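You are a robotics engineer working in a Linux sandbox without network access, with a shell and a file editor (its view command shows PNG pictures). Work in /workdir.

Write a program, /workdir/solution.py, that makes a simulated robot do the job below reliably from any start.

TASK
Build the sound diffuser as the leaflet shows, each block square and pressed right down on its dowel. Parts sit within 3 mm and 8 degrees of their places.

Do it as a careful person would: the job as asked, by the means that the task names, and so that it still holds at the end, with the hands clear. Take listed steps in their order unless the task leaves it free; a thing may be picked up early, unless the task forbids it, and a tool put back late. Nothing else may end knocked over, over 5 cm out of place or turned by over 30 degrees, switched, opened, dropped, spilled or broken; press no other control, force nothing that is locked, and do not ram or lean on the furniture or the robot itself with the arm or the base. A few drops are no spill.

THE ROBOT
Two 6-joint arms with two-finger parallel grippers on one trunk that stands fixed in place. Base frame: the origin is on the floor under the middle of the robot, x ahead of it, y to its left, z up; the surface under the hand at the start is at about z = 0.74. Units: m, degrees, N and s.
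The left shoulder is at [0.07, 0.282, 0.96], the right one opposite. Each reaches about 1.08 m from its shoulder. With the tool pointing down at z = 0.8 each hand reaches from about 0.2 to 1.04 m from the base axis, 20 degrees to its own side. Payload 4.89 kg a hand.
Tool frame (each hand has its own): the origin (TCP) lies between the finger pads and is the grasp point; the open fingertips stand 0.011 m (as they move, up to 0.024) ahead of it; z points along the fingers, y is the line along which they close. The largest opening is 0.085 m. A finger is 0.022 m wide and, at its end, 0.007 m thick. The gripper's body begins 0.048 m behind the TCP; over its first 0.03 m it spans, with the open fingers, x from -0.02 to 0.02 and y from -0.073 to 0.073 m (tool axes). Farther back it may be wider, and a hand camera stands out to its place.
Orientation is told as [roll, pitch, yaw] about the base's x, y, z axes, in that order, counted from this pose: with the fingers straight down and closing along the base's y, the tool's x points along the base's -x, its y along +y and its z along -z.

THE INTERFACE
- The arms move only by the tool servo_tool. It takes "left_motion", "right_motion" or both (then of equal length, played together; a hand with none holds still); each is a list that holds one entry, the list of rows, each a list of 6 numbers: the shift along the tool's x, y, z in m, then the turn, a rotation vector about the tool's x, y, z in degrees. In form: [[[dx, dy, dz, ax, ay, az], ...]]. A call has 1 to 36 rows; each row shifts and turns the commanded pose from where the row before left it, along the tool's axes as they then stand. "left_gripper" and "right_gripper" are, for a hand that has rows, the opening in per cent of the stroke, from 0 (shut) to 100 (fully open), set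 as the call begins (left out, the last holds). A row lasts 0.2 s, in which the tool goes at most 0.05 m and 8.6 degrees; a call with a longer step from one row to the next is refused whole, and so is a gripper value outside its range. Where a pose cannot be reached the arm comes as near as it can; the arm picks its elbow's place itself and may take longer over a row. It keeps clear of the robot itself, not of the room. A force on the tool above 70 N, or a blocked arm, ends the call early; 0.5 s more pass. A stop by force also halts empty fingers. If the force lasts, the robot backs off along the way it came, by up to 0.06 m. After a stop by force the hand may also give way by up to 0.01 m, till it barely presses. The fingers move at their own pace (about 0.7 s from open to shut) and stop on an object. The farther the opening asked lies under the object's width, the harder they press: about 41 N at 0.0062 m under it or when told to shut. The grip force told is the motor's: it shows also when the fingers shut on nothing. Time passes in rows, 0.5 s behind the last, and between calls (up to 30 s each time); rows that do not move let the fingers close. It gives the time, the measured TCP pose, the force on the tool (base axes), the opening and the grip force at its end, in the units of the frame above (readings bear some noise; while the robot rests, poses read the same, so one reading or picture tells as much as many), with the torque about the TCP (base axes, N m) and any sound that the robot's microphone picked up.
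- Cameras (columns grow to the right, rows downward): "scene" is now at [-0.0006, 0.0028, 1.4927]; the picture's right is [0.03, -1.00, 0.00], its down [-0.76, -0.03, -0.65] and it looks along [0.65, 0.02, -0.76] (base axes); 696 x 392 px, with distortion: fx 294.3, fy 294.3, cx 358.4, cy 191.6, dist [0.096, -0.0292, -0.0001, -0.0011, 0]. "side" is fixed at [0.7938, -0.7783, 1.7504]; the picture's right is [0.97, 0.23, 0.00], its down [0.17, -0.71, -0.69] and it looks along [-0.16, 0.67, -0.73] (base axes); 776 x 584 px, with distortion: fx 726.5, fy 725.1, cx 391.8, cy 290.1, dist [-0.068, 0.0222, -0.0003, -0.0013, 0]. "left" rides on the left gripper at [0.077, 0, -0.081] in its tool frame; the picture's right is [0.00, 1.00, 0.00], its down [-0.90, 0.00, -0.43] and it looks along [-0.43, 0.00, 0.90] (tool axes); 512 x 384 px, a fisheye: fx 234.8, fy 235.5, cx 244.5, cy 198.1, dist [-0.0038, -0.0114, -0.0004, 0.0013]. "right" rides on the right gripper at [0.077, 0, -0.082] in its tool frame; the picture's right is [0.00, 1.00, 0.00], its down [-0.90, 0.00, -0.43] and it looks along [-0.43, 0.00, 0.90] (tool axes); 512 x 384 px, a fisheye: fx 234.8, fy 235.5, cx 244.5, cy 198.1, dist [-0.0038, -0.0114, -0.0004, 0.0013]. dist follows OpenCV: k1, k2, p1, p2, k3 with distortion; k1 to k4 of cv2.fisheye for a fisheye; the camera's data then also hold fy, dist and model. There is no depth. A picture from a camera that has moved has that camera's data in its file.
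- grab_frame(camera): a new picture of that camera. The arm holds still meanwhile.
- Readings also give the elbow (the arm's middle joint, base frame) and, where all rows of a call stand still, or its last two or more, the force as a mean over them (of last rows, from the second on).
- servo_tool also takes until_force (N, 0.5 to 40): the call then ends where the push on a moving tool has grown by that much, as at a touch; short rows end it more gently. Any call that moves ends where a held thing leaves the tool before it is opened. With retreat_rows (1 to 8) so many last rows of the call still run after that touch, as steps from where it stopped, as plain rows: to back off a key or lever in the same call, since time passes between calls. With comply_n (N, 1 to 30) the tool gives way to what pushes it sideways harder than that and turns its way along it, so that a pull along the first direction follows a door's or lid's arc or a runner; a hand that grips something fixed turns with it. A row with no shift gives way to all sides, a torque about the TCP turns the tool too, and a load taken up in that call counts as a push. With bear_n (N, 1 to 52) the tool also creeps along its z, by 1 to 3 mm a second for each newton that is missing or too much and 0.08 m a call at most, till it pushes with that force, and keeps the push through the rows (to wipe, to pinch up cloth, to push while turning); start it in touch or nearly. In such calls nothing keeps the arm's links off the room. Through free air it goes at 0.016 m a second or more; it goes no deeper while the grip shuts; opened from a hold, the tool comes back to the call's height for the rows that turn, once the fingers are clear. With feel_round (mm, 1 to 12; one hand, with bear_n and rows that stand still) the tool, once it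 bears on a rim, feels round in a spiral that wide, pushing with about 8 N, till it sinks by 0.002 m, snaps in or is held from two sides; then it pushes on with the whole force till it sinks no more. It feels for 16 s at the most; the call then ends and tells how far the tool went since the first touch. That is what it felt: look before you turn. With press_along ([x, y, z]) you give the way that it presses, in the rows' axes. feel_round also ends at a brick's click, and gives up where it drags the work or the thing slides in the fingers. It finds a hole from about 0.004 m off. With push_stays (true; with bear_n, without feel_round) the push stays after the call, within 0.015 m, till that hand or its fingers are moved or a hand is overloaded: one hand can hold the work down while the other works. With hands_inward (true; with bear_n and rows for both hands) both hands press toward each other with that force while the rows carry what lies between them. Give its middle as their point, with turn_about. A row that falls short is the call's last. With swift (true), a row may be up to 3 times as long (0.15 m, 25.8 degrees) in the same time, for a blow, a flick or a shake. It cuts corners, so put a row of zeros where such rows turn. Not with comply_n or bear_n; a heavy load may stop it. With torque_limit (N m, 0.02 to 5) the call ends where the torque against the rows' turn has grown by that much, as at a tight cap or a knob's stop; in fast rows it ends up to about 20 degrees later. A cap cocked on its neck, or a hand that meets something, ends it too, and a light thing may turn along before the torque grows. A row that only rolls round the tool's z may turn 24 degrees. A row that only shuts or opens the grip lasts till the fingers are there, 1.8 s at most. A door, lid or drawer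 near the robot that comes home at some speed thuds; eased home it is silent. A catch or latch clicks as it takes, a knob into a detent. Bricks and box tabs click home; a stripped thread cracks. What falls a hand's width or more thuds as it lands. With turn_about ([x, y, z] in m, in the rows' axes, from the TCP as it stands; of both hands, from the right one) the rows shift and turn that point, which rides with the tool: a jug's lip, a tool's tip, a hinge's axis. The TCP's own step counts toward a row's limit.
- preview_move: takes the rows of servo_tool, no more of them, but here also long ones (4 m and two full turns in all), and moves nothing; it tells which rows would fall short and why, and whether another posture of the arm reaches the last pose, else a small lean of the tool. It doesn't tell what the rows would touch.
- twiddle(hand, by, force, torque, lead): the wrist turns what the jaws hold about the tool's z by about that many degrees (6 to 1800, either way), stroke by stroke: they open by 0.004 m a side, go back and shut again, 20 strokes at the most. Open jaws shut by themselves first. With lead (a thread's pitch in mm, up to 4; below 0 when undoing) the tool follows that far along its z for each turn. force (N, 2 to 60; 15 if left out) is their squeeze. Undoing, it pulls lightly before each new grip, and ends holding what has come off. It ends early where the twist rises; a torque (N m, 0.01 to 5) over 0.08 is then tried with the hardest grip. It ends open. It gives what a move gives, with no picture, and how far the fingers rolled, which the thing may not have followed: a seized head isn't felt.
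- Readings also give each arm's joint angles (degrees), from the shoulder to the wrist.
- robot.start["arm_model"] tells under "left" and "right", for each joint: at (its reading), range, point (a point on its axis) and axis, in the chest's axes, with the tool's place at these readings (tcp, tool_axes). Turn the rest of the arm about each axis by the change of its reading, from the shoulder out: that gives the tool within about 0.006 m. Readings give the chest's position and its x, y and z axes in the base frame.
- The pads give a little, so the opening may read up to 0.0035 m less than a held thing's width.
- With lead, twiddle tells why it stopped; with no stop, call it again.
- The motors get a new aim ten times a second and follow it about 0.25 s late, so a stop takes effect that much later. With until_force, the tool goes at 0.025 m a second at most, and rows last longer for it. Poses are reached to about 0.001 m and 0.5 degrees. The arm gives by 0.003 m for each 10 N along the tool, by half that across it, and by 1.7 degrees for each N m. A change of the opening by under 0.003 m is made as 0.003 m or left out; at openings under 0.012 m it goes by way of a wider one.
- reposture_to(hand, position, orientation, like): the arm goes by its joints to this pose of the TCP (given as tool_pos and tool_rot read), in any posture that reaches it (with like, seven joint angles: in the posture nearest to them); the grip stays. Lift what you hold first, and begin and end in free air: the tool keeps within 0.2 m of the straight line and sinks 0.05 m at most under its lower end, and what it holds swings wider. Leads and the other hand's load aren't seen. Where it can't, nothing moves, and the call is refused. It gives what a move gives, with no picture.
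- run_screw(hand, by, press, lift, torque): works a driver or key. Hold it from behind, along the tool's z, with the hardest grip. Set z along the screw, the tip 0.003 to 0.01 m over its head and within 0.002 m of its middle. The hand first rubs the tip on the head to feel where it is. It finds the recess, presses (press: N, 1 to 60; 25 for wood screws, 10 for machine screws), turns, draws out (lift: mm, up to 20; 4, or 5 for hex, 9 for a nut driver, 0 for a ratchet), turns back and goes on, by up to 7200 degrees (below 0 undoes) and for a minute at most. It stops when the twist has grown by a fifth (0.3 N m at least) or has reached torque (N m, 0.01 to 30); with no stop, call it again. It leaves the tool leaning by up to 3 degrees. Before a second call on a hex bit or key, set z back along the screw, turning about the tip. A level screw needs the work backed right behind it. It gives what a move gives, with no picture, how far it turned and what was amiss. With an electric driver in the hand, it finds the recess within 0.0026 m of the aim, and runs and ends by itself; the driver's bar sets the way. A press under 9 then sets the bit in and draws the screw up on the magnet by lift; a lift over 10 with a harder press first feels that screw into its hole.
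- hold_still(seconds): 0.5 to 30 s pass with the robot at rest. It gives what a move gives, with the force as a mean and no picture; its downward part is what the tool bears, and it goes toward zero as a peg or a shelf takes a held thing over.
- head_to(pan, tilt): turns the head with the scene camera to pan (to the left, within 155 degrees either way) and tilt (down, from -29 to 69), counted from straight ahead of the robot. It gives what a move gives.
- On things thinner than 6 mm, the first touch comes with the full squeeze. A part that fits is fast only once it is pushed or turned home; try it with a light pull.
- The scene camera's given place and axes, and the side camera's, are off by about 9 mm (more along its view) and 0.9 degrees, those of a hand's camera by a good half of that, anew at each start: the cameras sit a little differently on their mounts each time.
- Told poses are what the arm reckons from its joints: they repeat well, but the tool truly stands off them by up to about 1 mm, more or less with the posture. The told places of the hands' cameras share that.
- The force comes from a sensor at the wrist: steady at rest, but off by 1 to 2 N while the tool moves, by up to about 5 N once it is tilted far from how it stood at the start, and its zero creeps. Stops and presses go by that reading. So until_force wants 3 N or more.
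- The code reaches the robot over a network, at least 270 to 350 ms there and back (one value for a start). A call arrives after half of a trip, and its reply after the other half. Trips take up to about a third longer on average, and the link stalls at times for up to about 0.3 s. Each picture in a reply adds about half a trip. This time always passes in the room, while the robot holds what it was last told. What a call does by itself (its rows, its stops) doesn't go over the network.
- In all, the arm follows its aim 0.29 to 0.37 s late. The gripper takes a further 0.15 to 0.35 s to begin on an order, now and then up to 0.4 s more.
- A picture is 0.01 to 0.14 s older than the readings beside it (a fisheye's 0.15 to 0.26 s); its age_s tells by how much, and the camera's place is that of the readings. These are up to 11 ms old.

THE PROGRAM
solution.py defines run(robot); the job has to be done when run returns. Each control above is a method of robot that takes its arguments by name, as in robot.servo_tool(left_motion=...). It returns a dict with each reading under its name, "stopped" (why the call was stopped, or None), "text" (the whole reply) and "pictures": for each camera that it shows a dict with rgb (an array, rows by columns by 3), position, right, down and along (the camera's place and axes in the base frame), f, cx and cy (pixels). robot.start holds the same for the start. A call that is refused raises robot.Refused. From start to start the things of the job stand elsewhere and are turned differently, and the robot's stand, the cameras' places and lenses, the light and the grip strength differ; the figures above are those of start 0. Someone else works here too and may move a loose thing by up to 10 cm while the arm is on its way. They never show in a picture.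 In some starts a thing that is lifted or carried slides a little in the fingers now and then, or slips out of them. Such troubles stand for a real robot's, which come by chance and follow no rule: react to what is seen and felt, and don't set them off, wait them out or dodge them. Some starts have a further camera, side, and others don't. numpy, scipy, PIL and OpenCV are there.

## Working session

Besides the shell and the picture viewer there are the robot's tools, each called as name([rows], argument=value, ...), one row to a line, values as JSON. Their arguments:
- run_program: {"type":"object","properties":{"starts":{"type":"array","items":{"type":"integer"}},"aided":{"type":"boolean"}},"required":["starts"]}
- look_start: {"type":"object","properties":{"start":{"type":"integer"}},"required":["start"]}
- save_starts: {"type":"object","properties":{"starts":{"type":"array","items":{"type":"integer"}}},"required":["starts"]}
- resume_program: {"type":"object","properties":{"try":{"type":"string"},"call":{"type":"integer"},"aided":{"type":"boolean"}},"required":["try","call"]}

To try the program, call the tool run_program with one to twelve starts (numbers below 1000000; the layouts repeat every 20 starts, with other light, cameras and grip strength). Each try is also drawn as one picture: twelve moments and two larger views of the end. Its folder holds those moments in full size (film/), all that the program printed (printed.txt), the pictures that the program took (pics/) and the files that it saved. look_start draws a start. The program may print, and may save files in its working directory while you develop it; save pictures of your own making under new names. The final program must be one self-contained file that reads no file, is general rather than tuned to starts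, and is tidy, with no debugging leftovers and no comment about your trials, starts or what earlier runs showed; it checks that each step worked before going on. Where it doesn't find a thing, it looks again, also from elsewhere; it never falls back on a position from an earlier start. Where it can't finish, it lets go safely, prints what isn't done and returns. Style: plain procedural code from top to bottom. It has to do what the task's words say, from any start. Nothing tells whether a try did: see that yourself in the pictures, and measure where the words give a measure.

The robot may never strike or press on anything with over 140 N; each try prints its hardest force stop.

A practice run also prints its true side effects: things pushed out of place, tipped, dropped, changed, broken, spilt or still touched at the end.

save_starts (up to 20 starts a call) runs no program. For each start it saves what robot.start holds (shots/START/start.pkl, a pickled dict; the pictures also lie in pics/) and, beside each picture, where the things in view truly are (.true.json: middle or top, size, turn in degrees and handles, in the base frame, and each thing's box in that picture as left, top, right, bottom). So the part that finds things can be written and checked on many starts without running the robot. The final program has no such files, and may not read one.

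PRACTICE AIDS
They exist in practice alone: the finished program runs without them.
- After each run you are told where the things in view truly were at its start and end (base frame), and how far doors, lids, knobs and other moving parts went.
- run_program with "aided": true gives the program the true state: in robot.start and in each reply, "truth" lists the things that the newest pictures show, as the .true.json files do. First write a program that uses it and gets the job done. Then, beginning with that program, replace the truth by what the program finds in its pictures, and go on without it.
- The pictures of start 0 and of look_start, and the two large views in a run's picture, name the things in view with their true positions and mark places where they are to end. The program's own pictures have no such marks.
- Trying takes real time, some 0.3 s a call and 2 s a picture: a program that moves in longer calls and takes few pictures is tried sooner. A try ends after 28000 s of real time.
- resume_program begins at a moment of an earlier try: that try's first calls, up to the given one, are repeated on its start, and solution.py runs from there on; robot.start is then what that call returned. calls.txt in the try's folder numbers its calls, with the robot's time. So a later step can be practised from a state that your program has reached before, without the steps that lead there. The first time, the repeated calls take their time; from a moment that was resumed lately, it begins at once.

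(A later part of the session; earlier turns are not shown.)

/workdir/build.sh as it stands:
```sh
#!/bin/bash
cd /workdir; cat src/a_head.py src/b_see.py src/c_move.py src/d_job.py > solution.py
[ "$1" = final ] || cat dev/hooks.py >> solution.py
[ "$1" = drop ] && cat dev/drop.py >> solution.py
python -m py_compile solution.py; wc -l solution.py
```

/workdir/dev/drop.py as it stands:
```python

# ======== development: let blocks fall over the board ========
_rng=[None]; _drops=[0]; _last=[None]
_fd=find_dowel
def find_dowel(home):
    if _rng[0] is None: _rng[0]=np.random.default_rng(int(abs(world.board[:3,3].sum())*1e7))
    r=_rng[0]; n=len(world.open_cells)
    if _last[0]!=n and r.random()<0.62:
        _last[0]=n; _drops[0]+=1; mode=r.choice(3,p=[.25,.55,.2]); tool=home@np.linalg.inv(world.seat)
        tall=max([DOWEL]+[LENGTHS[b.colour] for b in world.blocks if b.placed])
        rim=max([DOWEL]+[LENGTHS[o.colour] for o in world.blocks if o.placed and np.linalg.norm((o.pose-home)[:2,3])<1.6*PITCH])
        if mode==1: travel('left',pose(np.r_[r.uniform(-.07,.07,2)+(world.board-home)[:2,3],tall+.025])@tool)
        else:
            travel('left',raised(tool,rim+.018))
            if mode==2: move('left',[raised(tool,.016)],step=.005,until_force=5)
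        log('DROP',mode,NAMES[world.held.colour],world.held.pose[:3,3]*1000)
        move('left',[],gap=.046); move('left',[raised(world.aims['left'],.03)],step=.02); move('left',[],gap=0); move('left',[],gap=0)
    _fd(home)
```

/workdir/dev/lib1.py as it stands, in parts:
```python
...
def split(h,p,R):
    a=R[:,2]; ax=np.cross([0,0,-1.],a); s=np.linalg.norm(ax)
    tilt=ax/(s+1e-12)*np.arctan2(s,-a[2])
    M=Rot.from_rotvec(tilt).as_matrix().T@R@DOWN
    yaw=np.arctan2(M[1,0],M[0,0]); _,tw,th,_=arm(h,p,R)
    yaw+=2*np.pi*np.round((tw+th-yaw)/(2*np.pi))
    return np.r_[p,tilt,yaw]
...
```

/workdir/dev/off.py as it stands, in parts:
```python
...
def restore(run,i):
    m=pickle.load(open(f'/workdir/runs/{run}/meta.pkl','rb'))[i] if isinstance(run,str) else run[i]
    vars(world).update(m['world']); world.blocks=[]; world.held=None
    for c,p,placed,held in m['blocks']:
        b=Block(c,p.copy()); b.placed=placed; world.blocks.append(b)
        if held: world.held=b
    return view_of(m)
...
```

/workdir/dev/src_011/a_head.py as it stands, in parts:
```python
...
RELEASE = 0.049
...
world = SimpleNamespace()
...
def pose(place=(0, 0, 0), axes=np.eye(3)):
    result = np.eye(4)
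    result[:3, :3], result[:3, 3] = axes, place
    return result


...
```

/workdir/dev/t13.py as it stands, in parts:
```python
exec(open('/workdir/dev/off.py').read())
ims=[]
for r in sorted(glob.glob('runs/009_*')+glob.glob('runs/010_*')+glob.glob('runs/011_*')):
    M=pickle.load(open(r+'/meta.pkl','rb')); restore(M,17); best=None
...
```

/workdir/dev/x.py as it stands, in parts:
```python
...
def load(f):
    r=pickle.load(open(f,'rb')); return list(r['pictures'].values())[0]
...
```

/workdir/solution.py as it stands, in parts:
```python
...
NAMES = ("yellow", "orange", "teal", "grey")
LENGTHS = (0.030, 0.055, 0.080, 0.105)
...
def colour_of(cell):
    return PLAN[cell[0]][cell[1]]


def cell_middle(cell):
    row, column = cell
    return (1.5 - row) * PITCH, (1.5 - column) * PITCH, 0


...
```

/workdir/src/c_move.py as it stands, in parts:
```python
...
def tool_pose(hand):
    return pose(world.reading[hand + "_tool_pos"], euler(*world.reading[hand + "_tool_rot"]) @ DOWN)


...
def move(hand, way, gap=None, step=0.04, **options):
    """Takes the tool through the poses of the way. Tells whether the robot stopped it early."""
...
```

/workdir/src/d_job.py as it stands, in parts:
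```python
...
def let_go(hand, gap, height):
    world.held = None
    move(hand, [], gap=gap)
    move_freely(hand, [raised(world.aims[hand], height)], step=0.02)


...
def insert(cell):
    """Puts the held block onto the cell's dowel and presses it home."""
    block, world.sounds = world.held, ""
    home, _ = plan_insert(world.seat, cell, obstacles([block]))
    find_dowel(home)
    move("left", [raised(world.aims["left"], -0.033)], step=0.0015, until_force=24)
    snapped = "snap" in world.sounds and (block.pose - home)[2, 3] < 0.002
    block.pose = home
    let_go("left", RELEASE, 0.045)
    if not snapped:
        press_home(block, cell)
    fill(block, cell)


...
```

View /workdir/dev/a.png

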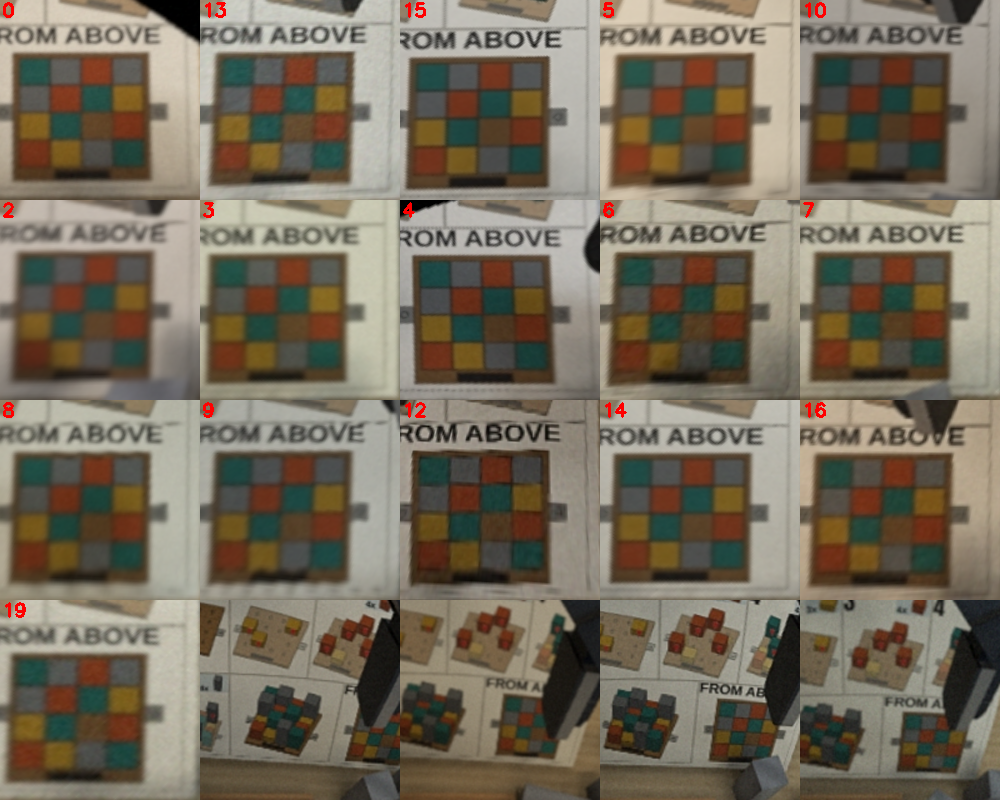

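run_program(starts=[200,203,204,205,206,208,210,212,213,215,216,219])

```text
start 200: the program ran to its end; ended at 948 s after 433 calls; force stops 0; side effects: none; picture: runs/015_start200/film.png
truly, at the start (base frame, m): yellow diffuser block middle [0.558, 0.21, 0.755], turned -68.0 degrees; yellow diffuser block middle [0.493, 0.056, 0.755], turned -134.0 degrees; yellow diffuser block middle [0.442, 0.207, 0.755], turned -104.0 degrees; orange diffuser block middle [0.656, 0.33, 0.767], turned -104.0 degrees; orange diffuser block middle [0.576, -0.168, 0.767], turned -64.0 degrees; orange diffuser block middle [0.711, 0.414, 0.759], turned -109.0 degrees; orange diffuser block middle [0.656, -0.186, 0.759], turned -125.0 degrees; teal diffuser block middle [0.874, 0.379, 0.759], turned 15.0 degrees; teal diffuser block middle [0.844, -0.16, 0.759], turned 151.0 degrees; teal diffuser block middle [0.667, 0.241, 0.759], turned 166.0 degrees; teal diffuser block middle [0.646, -0.077, 0.78], turned -97.0 degrees; grey diffuser block middle [0.738, 0.247, 0.792], turned -93.0 degrees; grey diffuser block middle [0.73, -0.03, 0.759], turned 11.0 degrees; grey diffuser block middle [0.736, 0.309, 0.792], turned -108.0 degrees; grey diffuser block middle [0.743, -0.116, 0.792], turned -113.0 degrees; preamp valve middle [0.615, -0.492, 0.775], turned -90.0 degrees
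truly, at the end (base frame, m): yellow diffuser block middle [0.607, 0.11, 0.767], turned -90.0 degrees; yellow diffuser block middle [0.647, 0.15, 0.767], turned -91.0 degrees; yellow diffuser block middle [0.687, 0.03, 0.767], turned -90.0 degrees; orange diffuser block middle [0.727, 0.07, 0.779], turned -90.0 degrees; orange diffuser block middle [0.687, 0.11, 0.779], turned 0.0 degrees; orange diffuser block middle [0.607, 0.15, 0.779], turned 89.0 degrees; orange diffuser block middle [0.647, 0.03, 0.779], turned 90.0 degrees; teal diffuser block middle [0.607, 0.03, 0.792], turned 90.0 degrees; teal diffuser block middle [0.647, 0.11, 0.792], turned 90.0 degrees; teal diffuser block middle [0.687, 0.07, 0.792], turned 90.0 degrees; teal diffuser block middle [0.727, 0.15, 0.792], turned -90.0 degrees; grey diffuser block middle [0.687, 0.15, 0.805], turned -90.0 degrees; grey diffuser block middle [0.607, 0.07, 0.805], turned 90.0 degrees; grey diffuser block middle [0.727, 0.03, 0.805], turned -180.0 degrees; grey diffuser block middle [0.727, 0.11, 0.805], turned -90.0 degrees; preamp valve middle [0.615, -0.492, 0.775], turned -90.0 degrees
All fifteen blocks are pressed home.

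start 203: the program ran to its end; ended at 815 s after 371 calls; force stops 0; side effects: none; picture: runs/015_start203/film.png
truly, at the start (base frame, m): yellow diffuser block middle [0.609, 0.319, 0.755], turned -118.0 degrees; yellow diffuser block middle [0.693, -0.059, 0.755], turned 168.0 degrees; yellow diffuser block middle [0.67, 0.42, 0.755], turned -101.0 degrees; orange diffuser block middle [0.801, 0.438, 0.767], turned -98.0 degrees; orange diffuser block middle [0.767, -0.045, 0.767], turned -56.0 degrees; orange diffuser block middle [0.869, 0.492, 0.759], turned 11.0 degrees; orange diffuser block middle [0.661, -0.119, 0.767], turned -95.0 degrees; teal diffuser block middle [0.917, 0.426, 0.78], turned -90.0 degrees; teal diffuser block middle [0.896, -0.132, 0.759], turned -144.0 degrees; teal diffuser block middle [0.755, 0.349, 0.78], turned -97.0 degrees; teal diffuser block middle [0.701, 0.075, 0.78], turned -121.0 degrees; grey diffuser block middle [0.886, 0.354, 0.792], turned -75.0 degrees; grey diffuser block middle [0.839, 0.057, 0.759], turned 8.0 degrees; grey diffuser block middle [0.816, 0.343, 0.792], turned -83.0 degrees; grey diffuser block middle [0.856, -0.02, 0.792], turned -84.0 degrees; preamp valve middle [0.715, -0.392, 0.775], turned -90.0 degrees
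truly, at the end (base frame, m): yellow diffuser block middle [0.747, 0.25, 0.767], turned -90.0 degrees; yellow diffuser block middle [0.707, 0.21, 0.767], turned -90.0 degrees; yellow diffuser block middle [0.787, 0.13, 0.767], turned -90.0 degrees; orange diffuser block middle [0.827, 0.17, 0.78], turned -90.0 degrees; orange diffuser block middle [0.747, 0.13, 0.779], turned 0.0 degrees; orange diffuser block middle [0.707, 0.25, 0.78], turned 90.0 degrees; orange diffuser block middle [0.787, 0.21, 0.779], turned -90.0 degrees; teal diffuser block middle [0.747, 0.21, 0.792], turned 180.0 degrees; teal diffuser block middle [0.707, 0.13, 0.792], turned 90.0 degrees; teal diffuser block middle [0.827, 0.25, 0.792], turned -90.0 degrees; teal diffuser block middle [0.788, 0.17, 0.792], turned -90.0 degrees; grey diffuser block middle [0.827, 0.13, 0.804], turned -90.0 degrees; grey diffuser block middle [0.707, 0.17, 0.805], turned 90.0 degrees; grey diffuser block middle [0.828, 0.21, 0.805], turned -90.0 degrees; grey diffuser block middle [0.787, 0.25, 0.804], turned -180.0 degrees; preamp valve middle [0.715, -0.392, 0.775], turned -90.0 degrees
All fifteen blocks are pressed home.

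start 204: the program ran to its end; ended at 1181 s after 506 calls; force stops 0; side effects: none; picture: runs/015_start204/film.png
truly, at the start (base frame, m): yellow diffuser block middle [0.501, 0.169, 0.755], turned -104.0 degrees; yellow diffuser block middle [0.504, 0.036, 0.755], turned 48.0 degrees; yellow diffuser block middle [0.577, 0.238, 0.755], turned -98.0 degrees; orange diffuser block middle [0.705, 0.346, 0.767], turned -94.0 degrees; orange diffuser block middle [0.598, -0.16, 0.759], turned 87.0 degrees; orange diffuser block middle [0.652, 0.491, 0.759], turned -26.0 degrees; orange diffuser block middle [0.584, -0.256, 0.759], turned -20.0 degrees; teal diffuser block middle [0.851, 0.431, 0.759], turned -159.0 degrees; teal diffuser block middle [0.892, -0.218, 0.78], turned -64.0 degrees; teal diffuser block middle [0.685, 0.231, 0.759], turned -137.0 degrees; teal diffuser block middle [0.703, -0.069, 0.759], turned 137.0 degrees; grey diffuser block middle [0.766, 0.235, 0.792], turned -85.0 degrees; grey diffuser block middle [0.821, -0.061, 0.792], turned -89.0 degrees; grey diffuser block middle [0.82, 0.327, 0.792], turned -93.0 degrees; grey diffuser block middle [0.794, -0.127, 0.792], turned -94.0 degrees; diffuser leaflet middle [0.971, 0.147, 0.873], turned -88.0 degrees
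truly, at the end (base frame, m): yellow diffuser block middle [0.697, 0.15, 0.767], turned -90.0 degrees; yellow diffuser block middle [0.657, 0.11, 0.767], turned 90.0 degrees; yellow diffuser block middle [0.737, 0.03, 0.767], turned -90.0 degrees; orange diffuser block middle [0.777, 0.07, 0.779], turned -90.0 degrees; orange diffuser block middle [0.697, 0.03, 0.779], turned 90.0 degrees; orange diffuser block middle [0.657, 0.15, 0.78], turned 90.0 degrees; orange diffuser block middle [0.737, 0.11, 0.779], turned 90.0 degrees; teal diffuser block middle [0.657, 0.03, 0.792], turned 90.0 degrees; teal diffuser block middle [0.697, 0.11, 0.792], turned -90.0 degrees; teal diffuser block middle [0.737, 0.07, 0.792], turned 90.0 degrees; teal diffuser block middle [0.777, 0.15, 0.792], turned 90.0 degrees; grey diffuser block middle [0.777, 0.03, 0.804], turned -90.0 degrees; grey diffuser block middle [0.737, 0.15, 0.804], turned -90.0 degrees; grey diffuser block middle [0.777, 0.11, 0.805], turned -90.0 degrees; grey diffuser block middle [0.657, 0.07, 0.805], turned -180.0 degrees; preamp valve middle [0.665, -0.492, 0.775], turned -90.0 degrees
Looking again: one of the yellow blocks isn't where it was.
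All fifteen blocks are pressed home.

start 205: the program ran to its end; ended at 851 s after 381 calls; force stops 0; side effects: none; picture: runs/015_start205/film.png
truly, at the start (base frame, m): yellow diffuser block middle [0.535, 0.238, 0.755], turned -57.0 degrees; yellow diffuser block middle [0.492, 0.044, 0.755], turned -155.0 degrees; yellow diffuser block middle [0.573, 0.339, 0.755], turned -104.0 degrees; orange diffuser block middle [0.673, 0.358, 0.759], turned 178.0 degrees; orange diffuser block middle [0.598, -0.172, 0.767], turned -98.0 degrees; orange diffuser block middle [0.608, 0.464, 0.759], turned -57.0 degrees; orange diffuser block middle [0.648, -0.251, 0.767], turned -95.0 degrees; teal diffuser block middle [0.771, 0.401, 0.78], turned -109.0 degrees; teal diffuser block middle [0.739, -0.225, 0.759], turned 36.0 degrees; teal diffuser block middle [0.65, 0.253, 0.78], turned -92.0 degrees; teal diffuser block middle [0.681, -0.058, 0.78], turned -77.0 degrees; grey diffuser block middle [0.74, 0.229, 0.792], turned -60.0 degrees; grey diffuser block middle [0.751, -0.058, 0.792], turned -81.0 degrees; grey diffuser block middle [0.743, 0.328, 0.792], turned -118.0 degrees; grey diffuser block middle [0.719, -0.125, 0.792], turned -99.0 degrees; preamp valve middle [0.615, -0.492, 0.775], turned -90.0 degrees
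truly, at the end (base frame, m): yellow diffuser block middle [0.607, 0.11, 0.767], turned -90.0 degrees; yellow diffuser block middle [0.647, 0.15, 0.767], turned -90.0 degrees; yellow diffuser block middle [0.687, 0.03, 0.767], turned -91.0 degrees; orange diffuser block middle [0.687, 0.11, 0.78], turned 90.0 degrees; orange diffuser block middle [0.727, 0.07, 0.78], turned -90.0 degrees; orange diffuser block middle [0.607, 0.15, 0.78], turned 90.0 degrees; orange diffuser block middle [0.647, 0.03, 0.78], turned 180.0 degrees; teal diffuser block middle [0.687, 0.07, 0.792], turned -90.0 degrees; teal diffuser block middle [0.607, 0.03, 0.792], turned 90.0 degrees; teal diffuser block middle [0.728, 0.15, 0.792], turned -90.0 degrees; teal diffuser block middle [0.648, 0.11, 0.792], turned 180.0 degrees; grey diffuser block middle [0.608, 0.07, 0.805], turned -90.0 degrees; grey diffuser block middle [0.688, 0.15, 0.805], turned -90.0 degrees; grey diffuser block middle [0.728, 0.03, 0.805], turned -90.0 degrees; grey diffuser block middle [0.728, 0.11, 0.805], turned -90.0 degrees; preamp valve middle [0.615, -0.492, 0.775], turned -90.0 degrees
All fifteen blocks are pressed home.

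start 206: the program ran to its end; ended at 1118 s after 498 calls; force stops 0; side effects: none; picture: runs/015_start206/film.png
truly, at the start (base frame, m): yellow diffuser block middle [0.569, 0.214, 0.755], turned -177.0 degrees; yellow diffuser block middle [0.515, 0.06, 0.755], turned -118.0 degrees; yellow diffuser block middle [0.644, 0.309, 0.755], turned -60.0 degrees; orange diffuser block middle [0.707, 0.319, 0.767], turned -97.0 degrees; orange diffuser block middle [0.635, -0.132, 0.759], turned -97.0 degrees; orange diffuser block middle [0.743, 0.402, 0.759], turned -57.0 degrees; orange diffuser block middle [0.707, -0.219, 0.759], turned -73.0 degrees; teal diffuser block middle [0.855, 0.422, 0.759], turned -154.0 degrees; teal diffuser block middle [0.816, -0.2, 0.78], turned -81.0 degrees; teal diffuser block middle [0.573, 0.13, 0.78], turned -16.0 degrees; teal diffuser block middle [0.815, -0.019, 0.78], turned -80.0 degrees; grey diffuser block middle [0.781, 0.225, 0.759], turned 150.0 degrees; grey diffuser block middle [0.816, -0.079, 0.792], turned -93.0 degrees; grey diffuser block middle [0.771, 0.325, 0.792], turned -95.0 degrees; grey diffuser block middle [0.807, -0.137, 0.792], turned -81.0 degrees; preamp valve middle [0.665, -0.492, 0.775], turned -90.0 degrees
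truly, at the end (base frame, m): yellow diffuser block middle [0.697, 0.15, 0.767], turned -90.0 degrees; yellow diffuser block middle [0.657, 0.11, 0.767], turned 180.0 degrees; yellow diffuser block middle [0.737, 0.03, 0.767], turned -90.0 degrees; orange diffuser block middle [0.777, 0.07, 0.78], turned -90.0 degrees; orange diffuser block middle [0.737, 0.11, 0.78], turned 90.0 degrees; orange diffuser block middle [0.657, 0.15, 0.78], turned 90.0 degrees; orange diffuser block middle [0.697, 0.03, 0.78], turned 90.0 degrees; teal diffuser block middle [0.697, 0.11, 0.792], turned 90.0 degrees; teal diffuser block middle [0.657, 0.03, 0.792], turned 0.0 degrees; teal diffuser block middle [0.778, 0.15, 0.792], turned 0.0 degrees; teal diffuser block middle [0.737, 0.07, 0.792], turned 0.0 degrees; grey diffuser block middle [0.739, 0.15, 0.805], turned 90.0 degrees; grey diffuser block middle [0.778, 0.03, 0.805], turned -90.0 degrees; grey diffuser block middle [0.778, 0.11, 0.805], turned -90.0 degrees; grey diffuser block middle [0.658, 0.07, 0.805], turned -180.0 degrees; preamp valve middle [0.665, -0.492, 0.775], turned -90.0 degrees
Looking again: a block slipped out of the fingers.
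All fifteen blocks are pressed home.

start 208: the program ran to its end; ended at 959 s after 415 calls; force stops 0; side effects: none; picture: runs/015_start208/film.png
truly, at the start (base frame, m): yellow diffuser block middle [0.451, 0.115, 0.755], turned -72.0 degrees; yellow diffuser block middle [0.499, -0.002, 0.755], turned -57.0 degrees; yellow diffuser block middle [0.492, 0.245, 0.755], turned -99.0 degrees; orange diffuser block middle [0.658, 0.317, 0.767], turned -87.0 degrees; orange diffuser block middle [0.556, -0.142, 0.767], turned -126.0 degrees; orange diffuser block middle [0.797, 0.48, 0.759], turned 132.0 degrees; orange diffuser block middle [0.64, -0.197, 0.759], turned -105.0 degrees; teal diffuser block middle [0.768, 0.332, 0.759], turned -33.0 degrees; teal diffuser block middle [0.738, -0.268, 0.759], turned -4.0 degrees; teal diffuser block middle [0.67, 0.259, 0.78], turned -79.0 degrees; teal diffuser block middle [0.641, -0.032, 0.761], turned -105.0 degrees; grey diffuser block middle [0.733, 0.244, 0.792], turned -116.0 degrees; grey diffuser block middle [0.735, -0.076, 0.792], turned -83.0 degrees; grey diffuser block middle [0.657, 0.379, 0.792], turned -87.0 degrees; grey diffuser block middle [0.738, -0.141, 0.792], turned -96.0 degrees; filter capacitor middle [0.677, -0.492, 0.783], turned -90.0 degrees
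truly, at the end (base frame, m): yellow diffuser block middle [0.607, 0.11, 0.767], turned -90.0 degrees; yellow diffuser block middle [0.647, 0.15, 0.767], turned 0.0 degrees; yellow diffuser block middle [0.687, 0.03, 0.767], turned -90.0 degrees; orange diffuser block middle [0.687, 0.11, 0.779], turned -180.0 degrees; orange diffuser block middle [0.727, 0.07, 0.779], turned -90.0 degrees; orange diffuser block middle [0.607, 0.15, 0.78], turned 90.0 degrees; orange diffuser block middle [0.647, 0.03, 0.779], turned 90.0 degrees; teal diffuser block middle [0.687, 0.07, 0.792], turned 90.0 degrees; teal diffuser block middle [0.647, 0.11, 0.792], turned 90.0 degrees; teal diffuser block middle [0.727, 0.15, 0.792], turned -90.0 degrees; teal diffuser block middle [0.607, 0.03, 0.792], turned 90.0 degrees; grey diffuser block middle [0.727, 0.03, 0.804], turned -90.0 degrees; grey diffuser block middle [0.607, 0.07, 0.805], turned -90.0 degrees; grey diffuser block middle [0.727, 0.11, 0.805], turned -90.0 degrees; grey diffuser block middle [0.687, 0.15, 0.804], turned -90.0 degrees; preamp valve middle [0.615, -0.492, 0.775], turned -90.0 degrees
All fifteen blocks are pressed home.

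start 210: the program ran to its end; ended at 1015 s after 449 calls; force stops 0; side effects: none; picture: runs/015_start210/film.png
truly, at the start (base frame, m): yellow diffuser block middle [0.535, 0.17, 0.755], turned -60.0 degrees; yellow diffuser block middle [0.598, -0.026, 0.755], turned -127.0 degrees; yellow diffuser block middle [0.497, 0.328, 0.755], turned -85.0 degrees; orange diffuser block middle [0.703, 0.401, 0.767], turned -94.0 degrees; orange diffuser block middle [0.699, -0.107, 0.767], turned -122.0 degrees; orange diffuser block middle [0.605, 0.513, 0.759], turned 114.0 degrees; orange diffuser block middle [0.63, -0.223, 0.759], turned -51.0 degrees; teal diffuser block middle [0.838, 0.465, 0.759], turned -172.0 degrees; teal diffuser block middle [0.846, -0.171, 0.759], turned 137.0 degrees; teal diffuser block middle [0.701, 0.308, 0.78], turned -92.0 degrees; teal diffuser block middle [0.704, -0.017, 0.78], turned -99.0 degrees; grey diffuser block middle [0.78, 0.276, 0.759], turned 28.0 degrees; grey diffuser block middle [0.788, 0.021, 0.759], turned -9.0 degrees; grey diffuser block middle [0.768, 0.368, 0.792], turned -109.0 degrees; grey diffuser block middle [0.824, -0.078, 0.792], turned -93.0 degrees
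truly, at the end (base frame, m): yellow diffuser block middle [0.657, 0.16, 0.767], turned -90.0 degrees; yellow diffuser block middle [0.697, 0.2, 0.767], turned -90.0 degrees; yellow diffuser block middle [0.737, 0.08, 0.767], turned -180.0 degrees; orange diffuser block middle [0.737, 0.16, 0.779], turned -90.0 degrees; orange diffuser block middle [0.777, 0.12, 0.779], turned -90.0 degrees; orange diffuser block middle [0.657, 0.2, 0.78], turned 90.0 degrees; orange diffuser block middle [0.697, 0.08, 0.779], turned 90.0 degrees; teal diffuser block middle [0.697, 0.16, 0.792], turned 89.0 degrees; teal diffuser block middle [0.657, 0.08, 0.792], turned 90.0 degrees; teal diffuser block middle [0.777, 0.2, 0.792], turned -90.0 degrees; teal diffuser block middle [0.737, 0.12, 0.792], turned -90.0 degrees; grey diffuser block middle [0.657, 0.12, 0.805], turned 90.0 degrees; grey diffuser block middle [0.777, 0.08, 0.804], turned 90.0 degrees; grey diffuser block middle [0.777, 0.16, 0.805], turned -90.0 degrees; grey diffuser block middle [0.737, 0.2, 0.804], turned -180.0 degrees; fuse middle [0.629, -0.475, 0.76], turned 90.0 degrees
All fifteen blocks are pressed home.

start 212: the program ran to its end; ended at 986 s after 428 calls; force stops 0; side effects: none; picture: runs/015_start212/film.png
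truly, at the start (base frame, m): yellow diffuser block middle [0.469, 0.199, 0.755], turned -90.0 degrees; yellow diffuser block middle [0.449, 0.074, 0.755], turned -163.0 degrees; yellow diffuser block middle [0.544, 0.438, 0.755], turned -17.0 degrees; orange diffuser block middle [0.614, 0.366, 0.767], turned -100.0 degrees; orange diffuser block middle [0.538, -0.104, 0.767], turned -96.0 degrees; orange diffuser block middle [0.738, 0.479, 0.759], turned 41.0 degrees; orange diffuser block middle [0.59, -0.232, 0.759], turned 124.0 degrees; teal diffuser block middle [0.814, 0.356, 0.78], turned -76.0 degrees; teal diffuser block middle [0.64, -0.156, 0.78], turned -72.0 degrees; teal diffuser block middle [0.607, 0.277, 0.759], turned -11.0 degrees; teal diffuser block middle [0.585, -0.002, 0.759], turned -71.0 degrees; grey diffuser block middle [0.76, 0.28, 0.792], turned -59.0 degrees; grey diffuser block middle [0.691, -0.023, 0.792], turned -83.0 degrees; grey diffuser block middle [0.681, 0.349, 0.792], turned -98.0 degrees; grey diffuser block middle [0.706, -0.088, 0.792], turned -81.0 degrees; diffuser leaflet middle [0.852, 0.021, 0.873], turned -87.0 degrees
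truly, at the end (base frame, m): yellow diffuser block middle [0.637, 0.08, 0.767], turned -90.0 degrees; yellow diffuser block middle [0.557, 0.16, 0.767], turned -90.0 degrees; yellow diffuser block middle [0.597, 0.2, 0.767], turned 0.0 degrees; orange diffuser block middle [0.677, 0.12, 0.78], turned -90.0 degrees; orange diffuser block middle [0.637, 0.16, 0.779], turned -90.0 degrees; orange diffuser block middle [0.557, 0.2, 0.779], turned 90.0 degrees; orange diffuser block middle [0.597, 0.08, 0.78], turned 90.0 degrees; teal diffuser block middle [0.677, 0.2, 0.792], turned -90.0 degrees; teal diffuser block middle [0.637, 0.12, 0.792], turned 0.0 degrees; teal diffuser block middle [0.597, 0.16, 0.792], turned 90.0 degrees; teal diffuser block middle [0.557, 0.08, 0.792], turned 90.0 degrees; grey diffuser block middle [0.678, 0.16, 0.805], turned -90.0 degrees; grey diffuser block middle [0.638, 0.2, 0.805], turned -90.0 degrees; grey diffuser block middle [0.677, 0.08, 0.805], turned -91.0 degrees; grey diffuser block middle [0.558, 0.12, 0.805], turned -90.0 degrees; preamp valve middle [0.565, -0.442, 0.775], turned -90.0 degrees
Looking again: one of the yellow blocks isn't where it was.
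Looking again: a block slipped out of the fingers.
All fifteen blocks are pressed home.

start 213: the program ran to its end; ended at 1330 s after 599 calls; force stops 0; side effects: none; picture: runs/015_start213/film.png
truly, at the start (base frame, m): yellow diffuser block middle [0.534, 0.252, 0.755], turned 60.0 degrees; yellow diffuser block middle [0.531, -0.053, 0.755], turned -114.0 degrees; yellow diffuser block middle [0.602, 0.307, 0.755], turned -81.0 degrees; orange diffuser block middle [0.678, 0.321, 0.767], turned -92.0 degrees; orange diffuser block middle [0.754, -0.178, 0.759], turned 87.0 degrees; orange diffuser block middle [0.573, 0.428, 0.759], turned 87.0 degrees; orange diffuser block middle [0.683, -0.33, 0.759], turned 143.0 degrees; teal diffuser block middle [0.785, 0.372, 0.759], turned 90.0 degrees; teal diffuser block middle [0.815, -0.204, 0.78], turned -99.0 degrees; teal diffuser block middle [0.65, 0.245, 0.78], turned -89.0 degrees; teal diffuser block middle [0.54, 0.032, 0.78], turned -99.0 degrees; grey diffuser block middle [0.785, 0.184, 0.792], turned -86.0 degrees; grey diffuser block middle [0.743, -0.021, 0.759], turned -1.0 degrees; grey diffuser block middle [0.742, 0.27, 0.792], turned -113.0 degrees; grey diffuser block middle [0.691, -0.135, 0.792], turned -95.0 degrees; preamp valve middle [0.615, -0.492, 0.775], turned -90.0 degrees
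truly, at the end (base frame, m): yellow diffuser block middle [0.687, 0.03, 0.767], turned -180.0 degrees; yellow diffuser block middle [0.647, 0.15, 0.767], turned -179.0 degrees; yellow diffuser block middle [0.607, 0.11, 0.767], turned -90.0 degrees; orange diffuser block middle [0.727, 0.07, 0.779], turned 180.0 degrees; orange diffuser block middle [0.607, 0.15, 0.78], turned 89.0 degrees; orange diffuser block middle [0.687, 0.11, 0.78], turned 0.0 degrees; orange diffuser block middle [0.647, 0.03, 0.779], turned 180.0 degrees; teal diffuser block middle [0.647, 0.11, 0.792], turned 90.0 degrees; teal diffuser block middle [0.607, 0.03, 0.792], turned -90.0 degrees; teal diffuser block middle [0.727, 0.15, 0.792], turned -90.0 degrees; teal diffuser block middle [0.687, 0.07, 0.792], turned -90.0 degrees; grey diffuser block middle [0.727, 0.03, 0.804], turned -90.0 degrees; grey diffuser block middle [0.607, 0.07, 0.805], turned 90.0 degrees; grey diffuser block middle [0.727, 0.11, 0.805], turned -90.0 degrees; grey diffuser block middle [0.687, 0.15, 0.804], turned -90.0 degrees; preamp valve middle [0.615, -0.492, 0.775], turned -90.0 degrees
Looking again: a block slipped out of the fingers.
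Looking again: one of the orange blocks isn't where it was.
Looking again: a block slipped out of the fingers.
Looking again: a block slipped out of the fingers.
Looking again: a block slipped out of the fingers.
Looking again: a block slipped out of the fingers.
All fifteen blocks are pressed home.

start 215: the program ran to its end; ended at 1119 s after 484 calls; force stops 0; side effects: none; picture: runs/015_start215/film.png
truly, at the start (base frame, m): yellow diffuser block middle [0.576, 0.174, 0.755], turned -98.0 degrees; yellow diffuser block middle [0.62, -0.069, 0.755], turned 44.0 degrees; yellow diffuser block middle [0.688, 0.231, 0.755], turned -52.0 degrees; orange diffuser block middle [0.752, 0.317, 0.767], turned -74.0 degrees; orange diffuser block middle [0.726, -0.163, 0.767], turned -118.0 degrees; orange diffuser block middle [0.659, 0.416, 0.767], turned -106.0 degrees; orange diffuser block middle [0.769, -0.307, 0.759], turned 106.0 degrees; teal diffuser block middle [0.914, 0.375, 0.759], turned -100.0 degrees; teal diffuser block middle [0.925, -0.224, 0.759], turned -56.0 degrees; teal diffuser block middle [0.758, 0.244, 0.78], turned -84.0 degrees; teal diffuser block middle [0.728, -0.051, 0.759], turned 36.0 degrees; grey diffuser block middle [0.829, 0.223, 0.759], turned 27.0 degrees; grey diffuser block middle [0.82, -0.047, 0.759], turned -160.0 degrees; grey diffuser block middle [0.846, 0.315, 0.792], turned -75.0 degrees; grey diffuser block middle [0.84, -0.133, 0.792], turned -101.0 degrees
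truly, at the end (base frame, m): yellow diffuser block middle [0.787, 0.03, 0.767], turned -90.0 degrees; yellow diffuser block middle [0.747, 0.15, 0.767], turned 90.0 degrees; yellow diffuser block middle [0.707, 0.11, 0.767], turned -90.0 degrees; orange diffuser block middle [0.787, 0.11, 0.78], turned 0.0 degrees; orange diffuser block middle [0.827, 0.07, 0.78], turned -90.0 degrees; orange diffuser block middle [0.747, 0.03, 0.78], turned 90.0 degrees; orange diffuser block middle [0.707, 0.15, 0.78], turned 90.0 degrees; teal diffuser block middle [0.787, 0.07, 0.792], turned 90.0 degrees; teal diffuser block middle [0.707, 0.03, 0.792], turned 90.0 degrees; teal diffuser block middle [0.828, 0.15, 0.792], turned -90.0 degrees; teal diffuser block middle [0.748, 0.11, 0.792], turned 90.0 degrees; grey diffuser block middle [0.828, 0.03, 0.805], turned 90.0 degrees; grey diffuser block middle [0.788, 0.15, 0.805], turned 90.0 degrees; grey diffuser block middle [0.828, 0.11, 0.805], turned -90.0 degrees; grey diffuser block middle [0.707, 0.07, 0.805], turned 180.0 degrees; preamp valve middle [0.715, -0.492, 0.775], turned -90.0 degrees
Looking again: one of the grey blocks doesn't look as it should.
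All fifteen blocks are pressed home.

start 216: the program ran to its end; ended at 751 s after 334 calls; force stops 0; side effects: none; picture: runs/015_start216/film.png
truly, at the start (base frame, m): yellow diffuser block middle [0.568, 0.265, 0.755], turned -106.0 degrees; yellow diffuser block middle [0.561, -0.027, 0.755], turned -90.0 degrees; yellow diffuser block middle [0.576, 0.334, 0.755], turned -105.0 degrees; orange diffuser block middle [0.691, 0.307, 0.767], turned -77.0 degrees; orange diffuser block middle [0.596, -0.159, 0.767], turned -106.0 degrees; orange diffuser block middle [0.783, 0.42, 0.767], turned -97.0 degrees; orange diffuser block middle [0.604, -0.226, 0.767], turned -99.0 degrees; teal diffuser block middle [0.868, 0.38, 0.759], turned 116.0 degrees; teal diffuser block middle [0.779, -0.258, 0.78], turned -57.0 degrees; teal diffuser block middle [0.708, 0.241, 0.78], turned -75.0 degrees; teal diffuser block middle [0.642, -0.062, 0.78], turned -106.0 degrees; grey diffuser block middle [0.796, 0.248, 0.792], turned -89.0 degrees; grey diffuser block middle [0.789, -0.05, 0.792], turned -79.0 degrees; grey diffuser block middle [0.786, 0.318, 0.792], turned -94.0 degrees; grey diffuser block middle [0.827, -0.126, 0.792], turned -78.0 degrees; preamp valve middle [0.665, -0.492, 0.775], turned -90.0 degrees
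truly, at the end (base frame, m): yellow diffuser block middle [0.737, 0.03, 0.767], turned -90.0 degrees; yellow diffuser block middle [0.657, 0.11, 0.767], turned -90.0 degrees; yellow diffuser block middle [0.697, 0.15, 0.767], turned -90.0 degrees; orange diffuser block middle [0.697, 0.03, 0.779], turned 0.0 degrees; orange diffuser block middle [0.777, 0.07, 0.78], turned -90.0 degrees; orange diffuser block middle [0.657, 0.15, 0.78], turned -90.0 degrees; orange diffuser block middle [0.737, 0.11, 0.78], turned -90.0 degrees; teal diffuser block middle [0.697, 0.11, 0.792], turned 90.0 degrees; teal diffuser block middle [0.657, 0.03, 0.792], turned -90.0 degrees; teal diffuser block middle [0.737, 0.07, 0.792], turned -90.0 degrees; teal diffuser block middle [0.777, 0.15, 0.792], turned -90.0 degrees; grey diffuser block middle [0.777, 0.11, 0.805], turned -90.0 degrees; grey diffuser block middle [0.738, 0.15, 0.805], turned -90.0 degrees; grey diffuser block middle [0.777, 0.03, 0.805], turned -90.0 degrees; grey diffuser block middle [0.657, 0.07, 0.805], turned 180.0 degrees; preamp valve middle [0.665, -0.492, 0.775], turned -90.0 degrees
All fifteen blocks are pressed home.

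start 219: the program ran to its end; ended at 1051 s after 465 calls; force stops 0; side effects: none; picture: runs/015_start219/film.png
truly, at the start (base frame, m): yellow diffuser block middle [0.448, 0.302, 0.755], turned -101.0 degrees; yellow diffuser block middle [0.474, 0.039, 0.755], turned 159.0 degrees; yellow diffuser block middle [0.447, 0.43, 0.755], turned -118.0 degrees; orange diffuser block middle [0.616, 0.448, 0.767], turned -121.0 degrees; orange diffuser block middle [0.577, -0.026, 0.767], turned -112.0 degrees; orange diffuser block middle [0.619, 0.537, 0.759], turned 43.0 degrees; orange diffuser block middle [0.581, -0.089, 0.767], turned -96.0 degrees; teal diffuser block middle [0.757, 0.493, 0.78], turned -83.0 degrees; teal diffuser block middle [0.748, -0.088, 0.759], turned -154.0 degrees; teal diffuser block middle [0.598, 0.347, 0.78], turned -82.0 degrees; teal diffuser block middle [0.486, 0.125, 0.78], turned -76.0 degrees; grey diffuser block middle [0.681, 0.345, 0.792], turned -118.0 degrees; grey diffuser block middle [0.691, 0.055, 0.759], turned -24.0 degrees; grey diffuser block middle [0.72, 0.422, 0.792], turned -115.0 degrees; grey diffuser block middle [0.668, -0.029, 0.792], turned -103.0 degrees; preamp valve middle [0.565, -0.392, 0.775], turned -90.0 degrees
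truly, at the end (base frame, m): yellow diffuser block middle [0.597, 0.25, 0.767], turned -90.0 degrees; yellow diffuser block middle [0.637, 0.13, 0.767], turned 180.0 degrees; yellow diffuser block middle [0.557, 0.21, 0.767], turned -180.0 degrees; orange diffuser block middle [0.677, 0.17, 0.78], turned 180.0 degrees; orange diffuser block middle [0.597, 0.13, 0.78], turned -90.0 degrees; orange diffuser block middle [0.557, 0.25, 0.779], turned 90.0 degrees; orange diffuser block middle [0.637, 0.21, 0.779], turned 0.0 degrees; teal diffuser block middle [0.637, 0.17, 0.792], turned -90.0 degrees; teal diffuser block middle [0.557, 0.13, 0.792], turned 90.0 degrees; teal diffuser block middle [0.677, 0.25, 0.792], turned -90.0 degrees; teal diffuser block middle [0.597, 0.21, 0.792], turned 180.0 degrees; grey diffuser block middle [0.678, 0.13, 0.805], turned -90.0 degrees; grey diffuser block middle [0.558, 0.17, 0.805], turned 90.0 degrees; grey diffuser block middle [0.637, 0.25, 0.805], turned -90.0 degrees; grey diffuser block middle [0.678, 0.21, 0.805], turned -90.0 degrees; preamp valve middle [0.565, -0.392, 0.775], turned -90.0 degrees
Looking again: one of the yellow blocks isn't where it was.
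Looking again: a block slipped out of the fingers.
Looking again: a block slipped out of the fingers.
All fifteen blocks are pressed home.
```

```bash
cd /workdir; export OMP_NUM_THREADS=1; cp solution.py dev/solution_015.py; cat > dev/t14.py <<'E'
exec(open('/workdir/dev/off.py').read())
from collections import Counter
C=Counter()
for r in sorted(glob.glob('runs/009_*')+glob.glob('runs/010_*')+glob.glob('runs/011_*')):
    M=pickle.load(open(r+'/meta.pkl','rb')); seen={}
    for m in M[17:]:
        b=m['world']['board'][:3,3]; c=np.array([0.617+0.05*round((b[0]-.617)/.05),0.09+0.05*round((b[1]-.09)/.05)])
        for t in m['truth'] or []:
            n=t['name'].split()[0]
            if n in NAMES:
                for cell in product(range(4),range(4)):
                    if colour_of(cell)==NAMES.index(n):
                        d=np.array(t['centre'])-[*(c+cell_middle(cell)[:2]),.752+LENGTHS[NAMES.index(n)]/2]
                        if np.linalg.norm(d)<.005: seen[cell]=(n,*np.round(d[:2]*1000).astype(int).tolist(),t['tilt'])
    C.update(seen.values())
for k in sorted(C): print(k,C[k])
print([t for t in M[-1]['truth']][0])
E
python dev/t14.py; grep -h -B4 "heard: snap" runs/010_start6/log.txt | tail -24 | sed -E 's/stopped in row ([0-9]+) \((left|right) hand\): the force on the tool changed by as mu?c?h? ?/STOP\1 /; s/ +/ /g' | cut -c1-150
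```

```text
('grey', 0, 0, 0) 27
('grey', 0, 0, 1) 6
('grey', 1, 0, 1) 9
('orange', 0, 0, 0) 60
('orange', 0, 0, 1) 3
('orange', 1, 0, 1) 1
('teal', 0, 0, 0) 49
('teal', 0, 0, 1) 5
('teal', 0, 1, 0) 1
('teal', 1, 0, 1) 1
('yellow', 0, 0, 0) 48
{'name': 'yellow diffuser block', 'centre': [0.597, 0.25, 0.767], 'size': [0.038, 0.038, 0.03], 'yaw': -90.0, 'tilt': 0, 'foot_top_z': [0.752, 0.782]}
--
 339 l 2 [777.5 109.2 953.2] [ 0.3 -0.4 0. ] F [-0.4 -0.2 -0.6] g38.8 t749/801
 340 l 2 [776.9 110.4 948.6] [ 0.3 -0.4 0. ] F [-0.6 -0.2 -0.5] g38.8 t751/803
 lined [-0. 0.6] corr [-0.8 0.7]
 341 l 29 {'force': 9} [777.3 110.9 868.5] [ 0.2 -0.5 0. ] F [ 0.1 -0.3 -0.6] g38.5 STOP29 t757/810
 342 l 24 {'force': 24} [778.7 110. 854.9] [ 0.2 -0.6 0. ] F [-0.8 -1. 1.2] g38.5 STOP22 ['heard: snap'] t762/817
--
 367 l 2 [776.1 30.2 950.5] [ 0.3 -0.7 -0.2] F [-0.2 -0.3 -0.4] g38.5 t812/871
 368 l 2 [775.2 29.2 946. ] [ 0.3 -0.7 -0.2] F [-0.1 -0.1 -0.6] g38.5 t813/872
 lined [-0.4 -0.5] corr [-1.4 -0.4]
 369 l 32 {'force': 9} [775.8 30. 866.3] [ 0.3 -0.7 -0.2] F [ 0.1 -0.4 -1.1] g38.5 STOP32 t820/881
 370 l 24 {'force': 24} [777.9 29.7 847. ] [ 0.1 -1.3 -0.2] F [-0.8 2.2 20.1] g38.5 ['heard: snap'] t826/887
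--
 414 l 2 [737.9 151.2 969.1] [-0.6 0.5 -0.2] F [ 0.2 0.3 -0.5] g38.5 t922/993
 lined [0.5 0.6] corr [-0.6 0.4]
 415 l 36 {'force': 9} [737. 149.9 870.4] [-0.5 0.5 -0.2] F [-0.6 0.5 4.5] g38.5 t930/1003
 416 l 4 {'force': 9} [737.5 150.1 865.8] [-0.5 0.3 -0.2] F [ 0.7 0.5 -1.3] g38.5 STOP4 t932/1005
 417 l 24 {'force': 24} [738.4 150.1 844.6] [-0.3 0. -0.2] F [-2.2 1.7 20.3] g38.5 ['heard: snap'] t938/1013
--
 443 l 2 [657.2 70. 949.8] [0. 0.2 0. ] F [-0.1 0. -0.2] g38.5 t989/1065
 444 l 2 [657.2 70. 944.5] [0. 0.2 0. ] F [ 0.3 -0.1 0.2] g38.5 t990/1066
 lined [0.2 0.2] corr [-0.2 -0.3]
 445 l 32 {'force': 9} [656.7 69.6 865.9] [ 0.1 0.2 -0.1] F [ 0.4 0.2 -1.5] g38.5 STOP32 t998/1074
 446 l 24 {'force': 24} [658.2 70. 854.8] [-0.1 -0.2 0. ] F [1.2 0.6 0.9] g38.5 STOP18 ['heard: snap'] t1002/1079
```

```bash
cd /workdir; python - <<'E'
def sub(f,a,b,n=1):
    s=open(f).read(); assert s.count(a)==n,(f,a,s.count(a)); open(f,'w').write(s.replace(a,b))
sub('src/d_job.py','''    block.pose = home
    let_go("left", RELEASE, 0.045)
''','''    creep = (tool_pose("left") - home @ np.linalg.inv(world.seat))[:3, 3] * [1, 1, 0]
    if 0.0007 < np.linalg.norm(creep) < 0.005:
        move("left", [pose(-creep) @ world.aims["left"]])
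    block.pose = home
    let_go("left", RELEASE, 0.045)
''')
sub('src/d_job.py','''"""Puts the held block onto the cell's dowel and presses it home."""''','''"""Puts the held block onto the cell's dowel, presses it home and sets it plumb where the hand crept aside."""''')
E
./build.sh
```

```text
1602 solution.py
```

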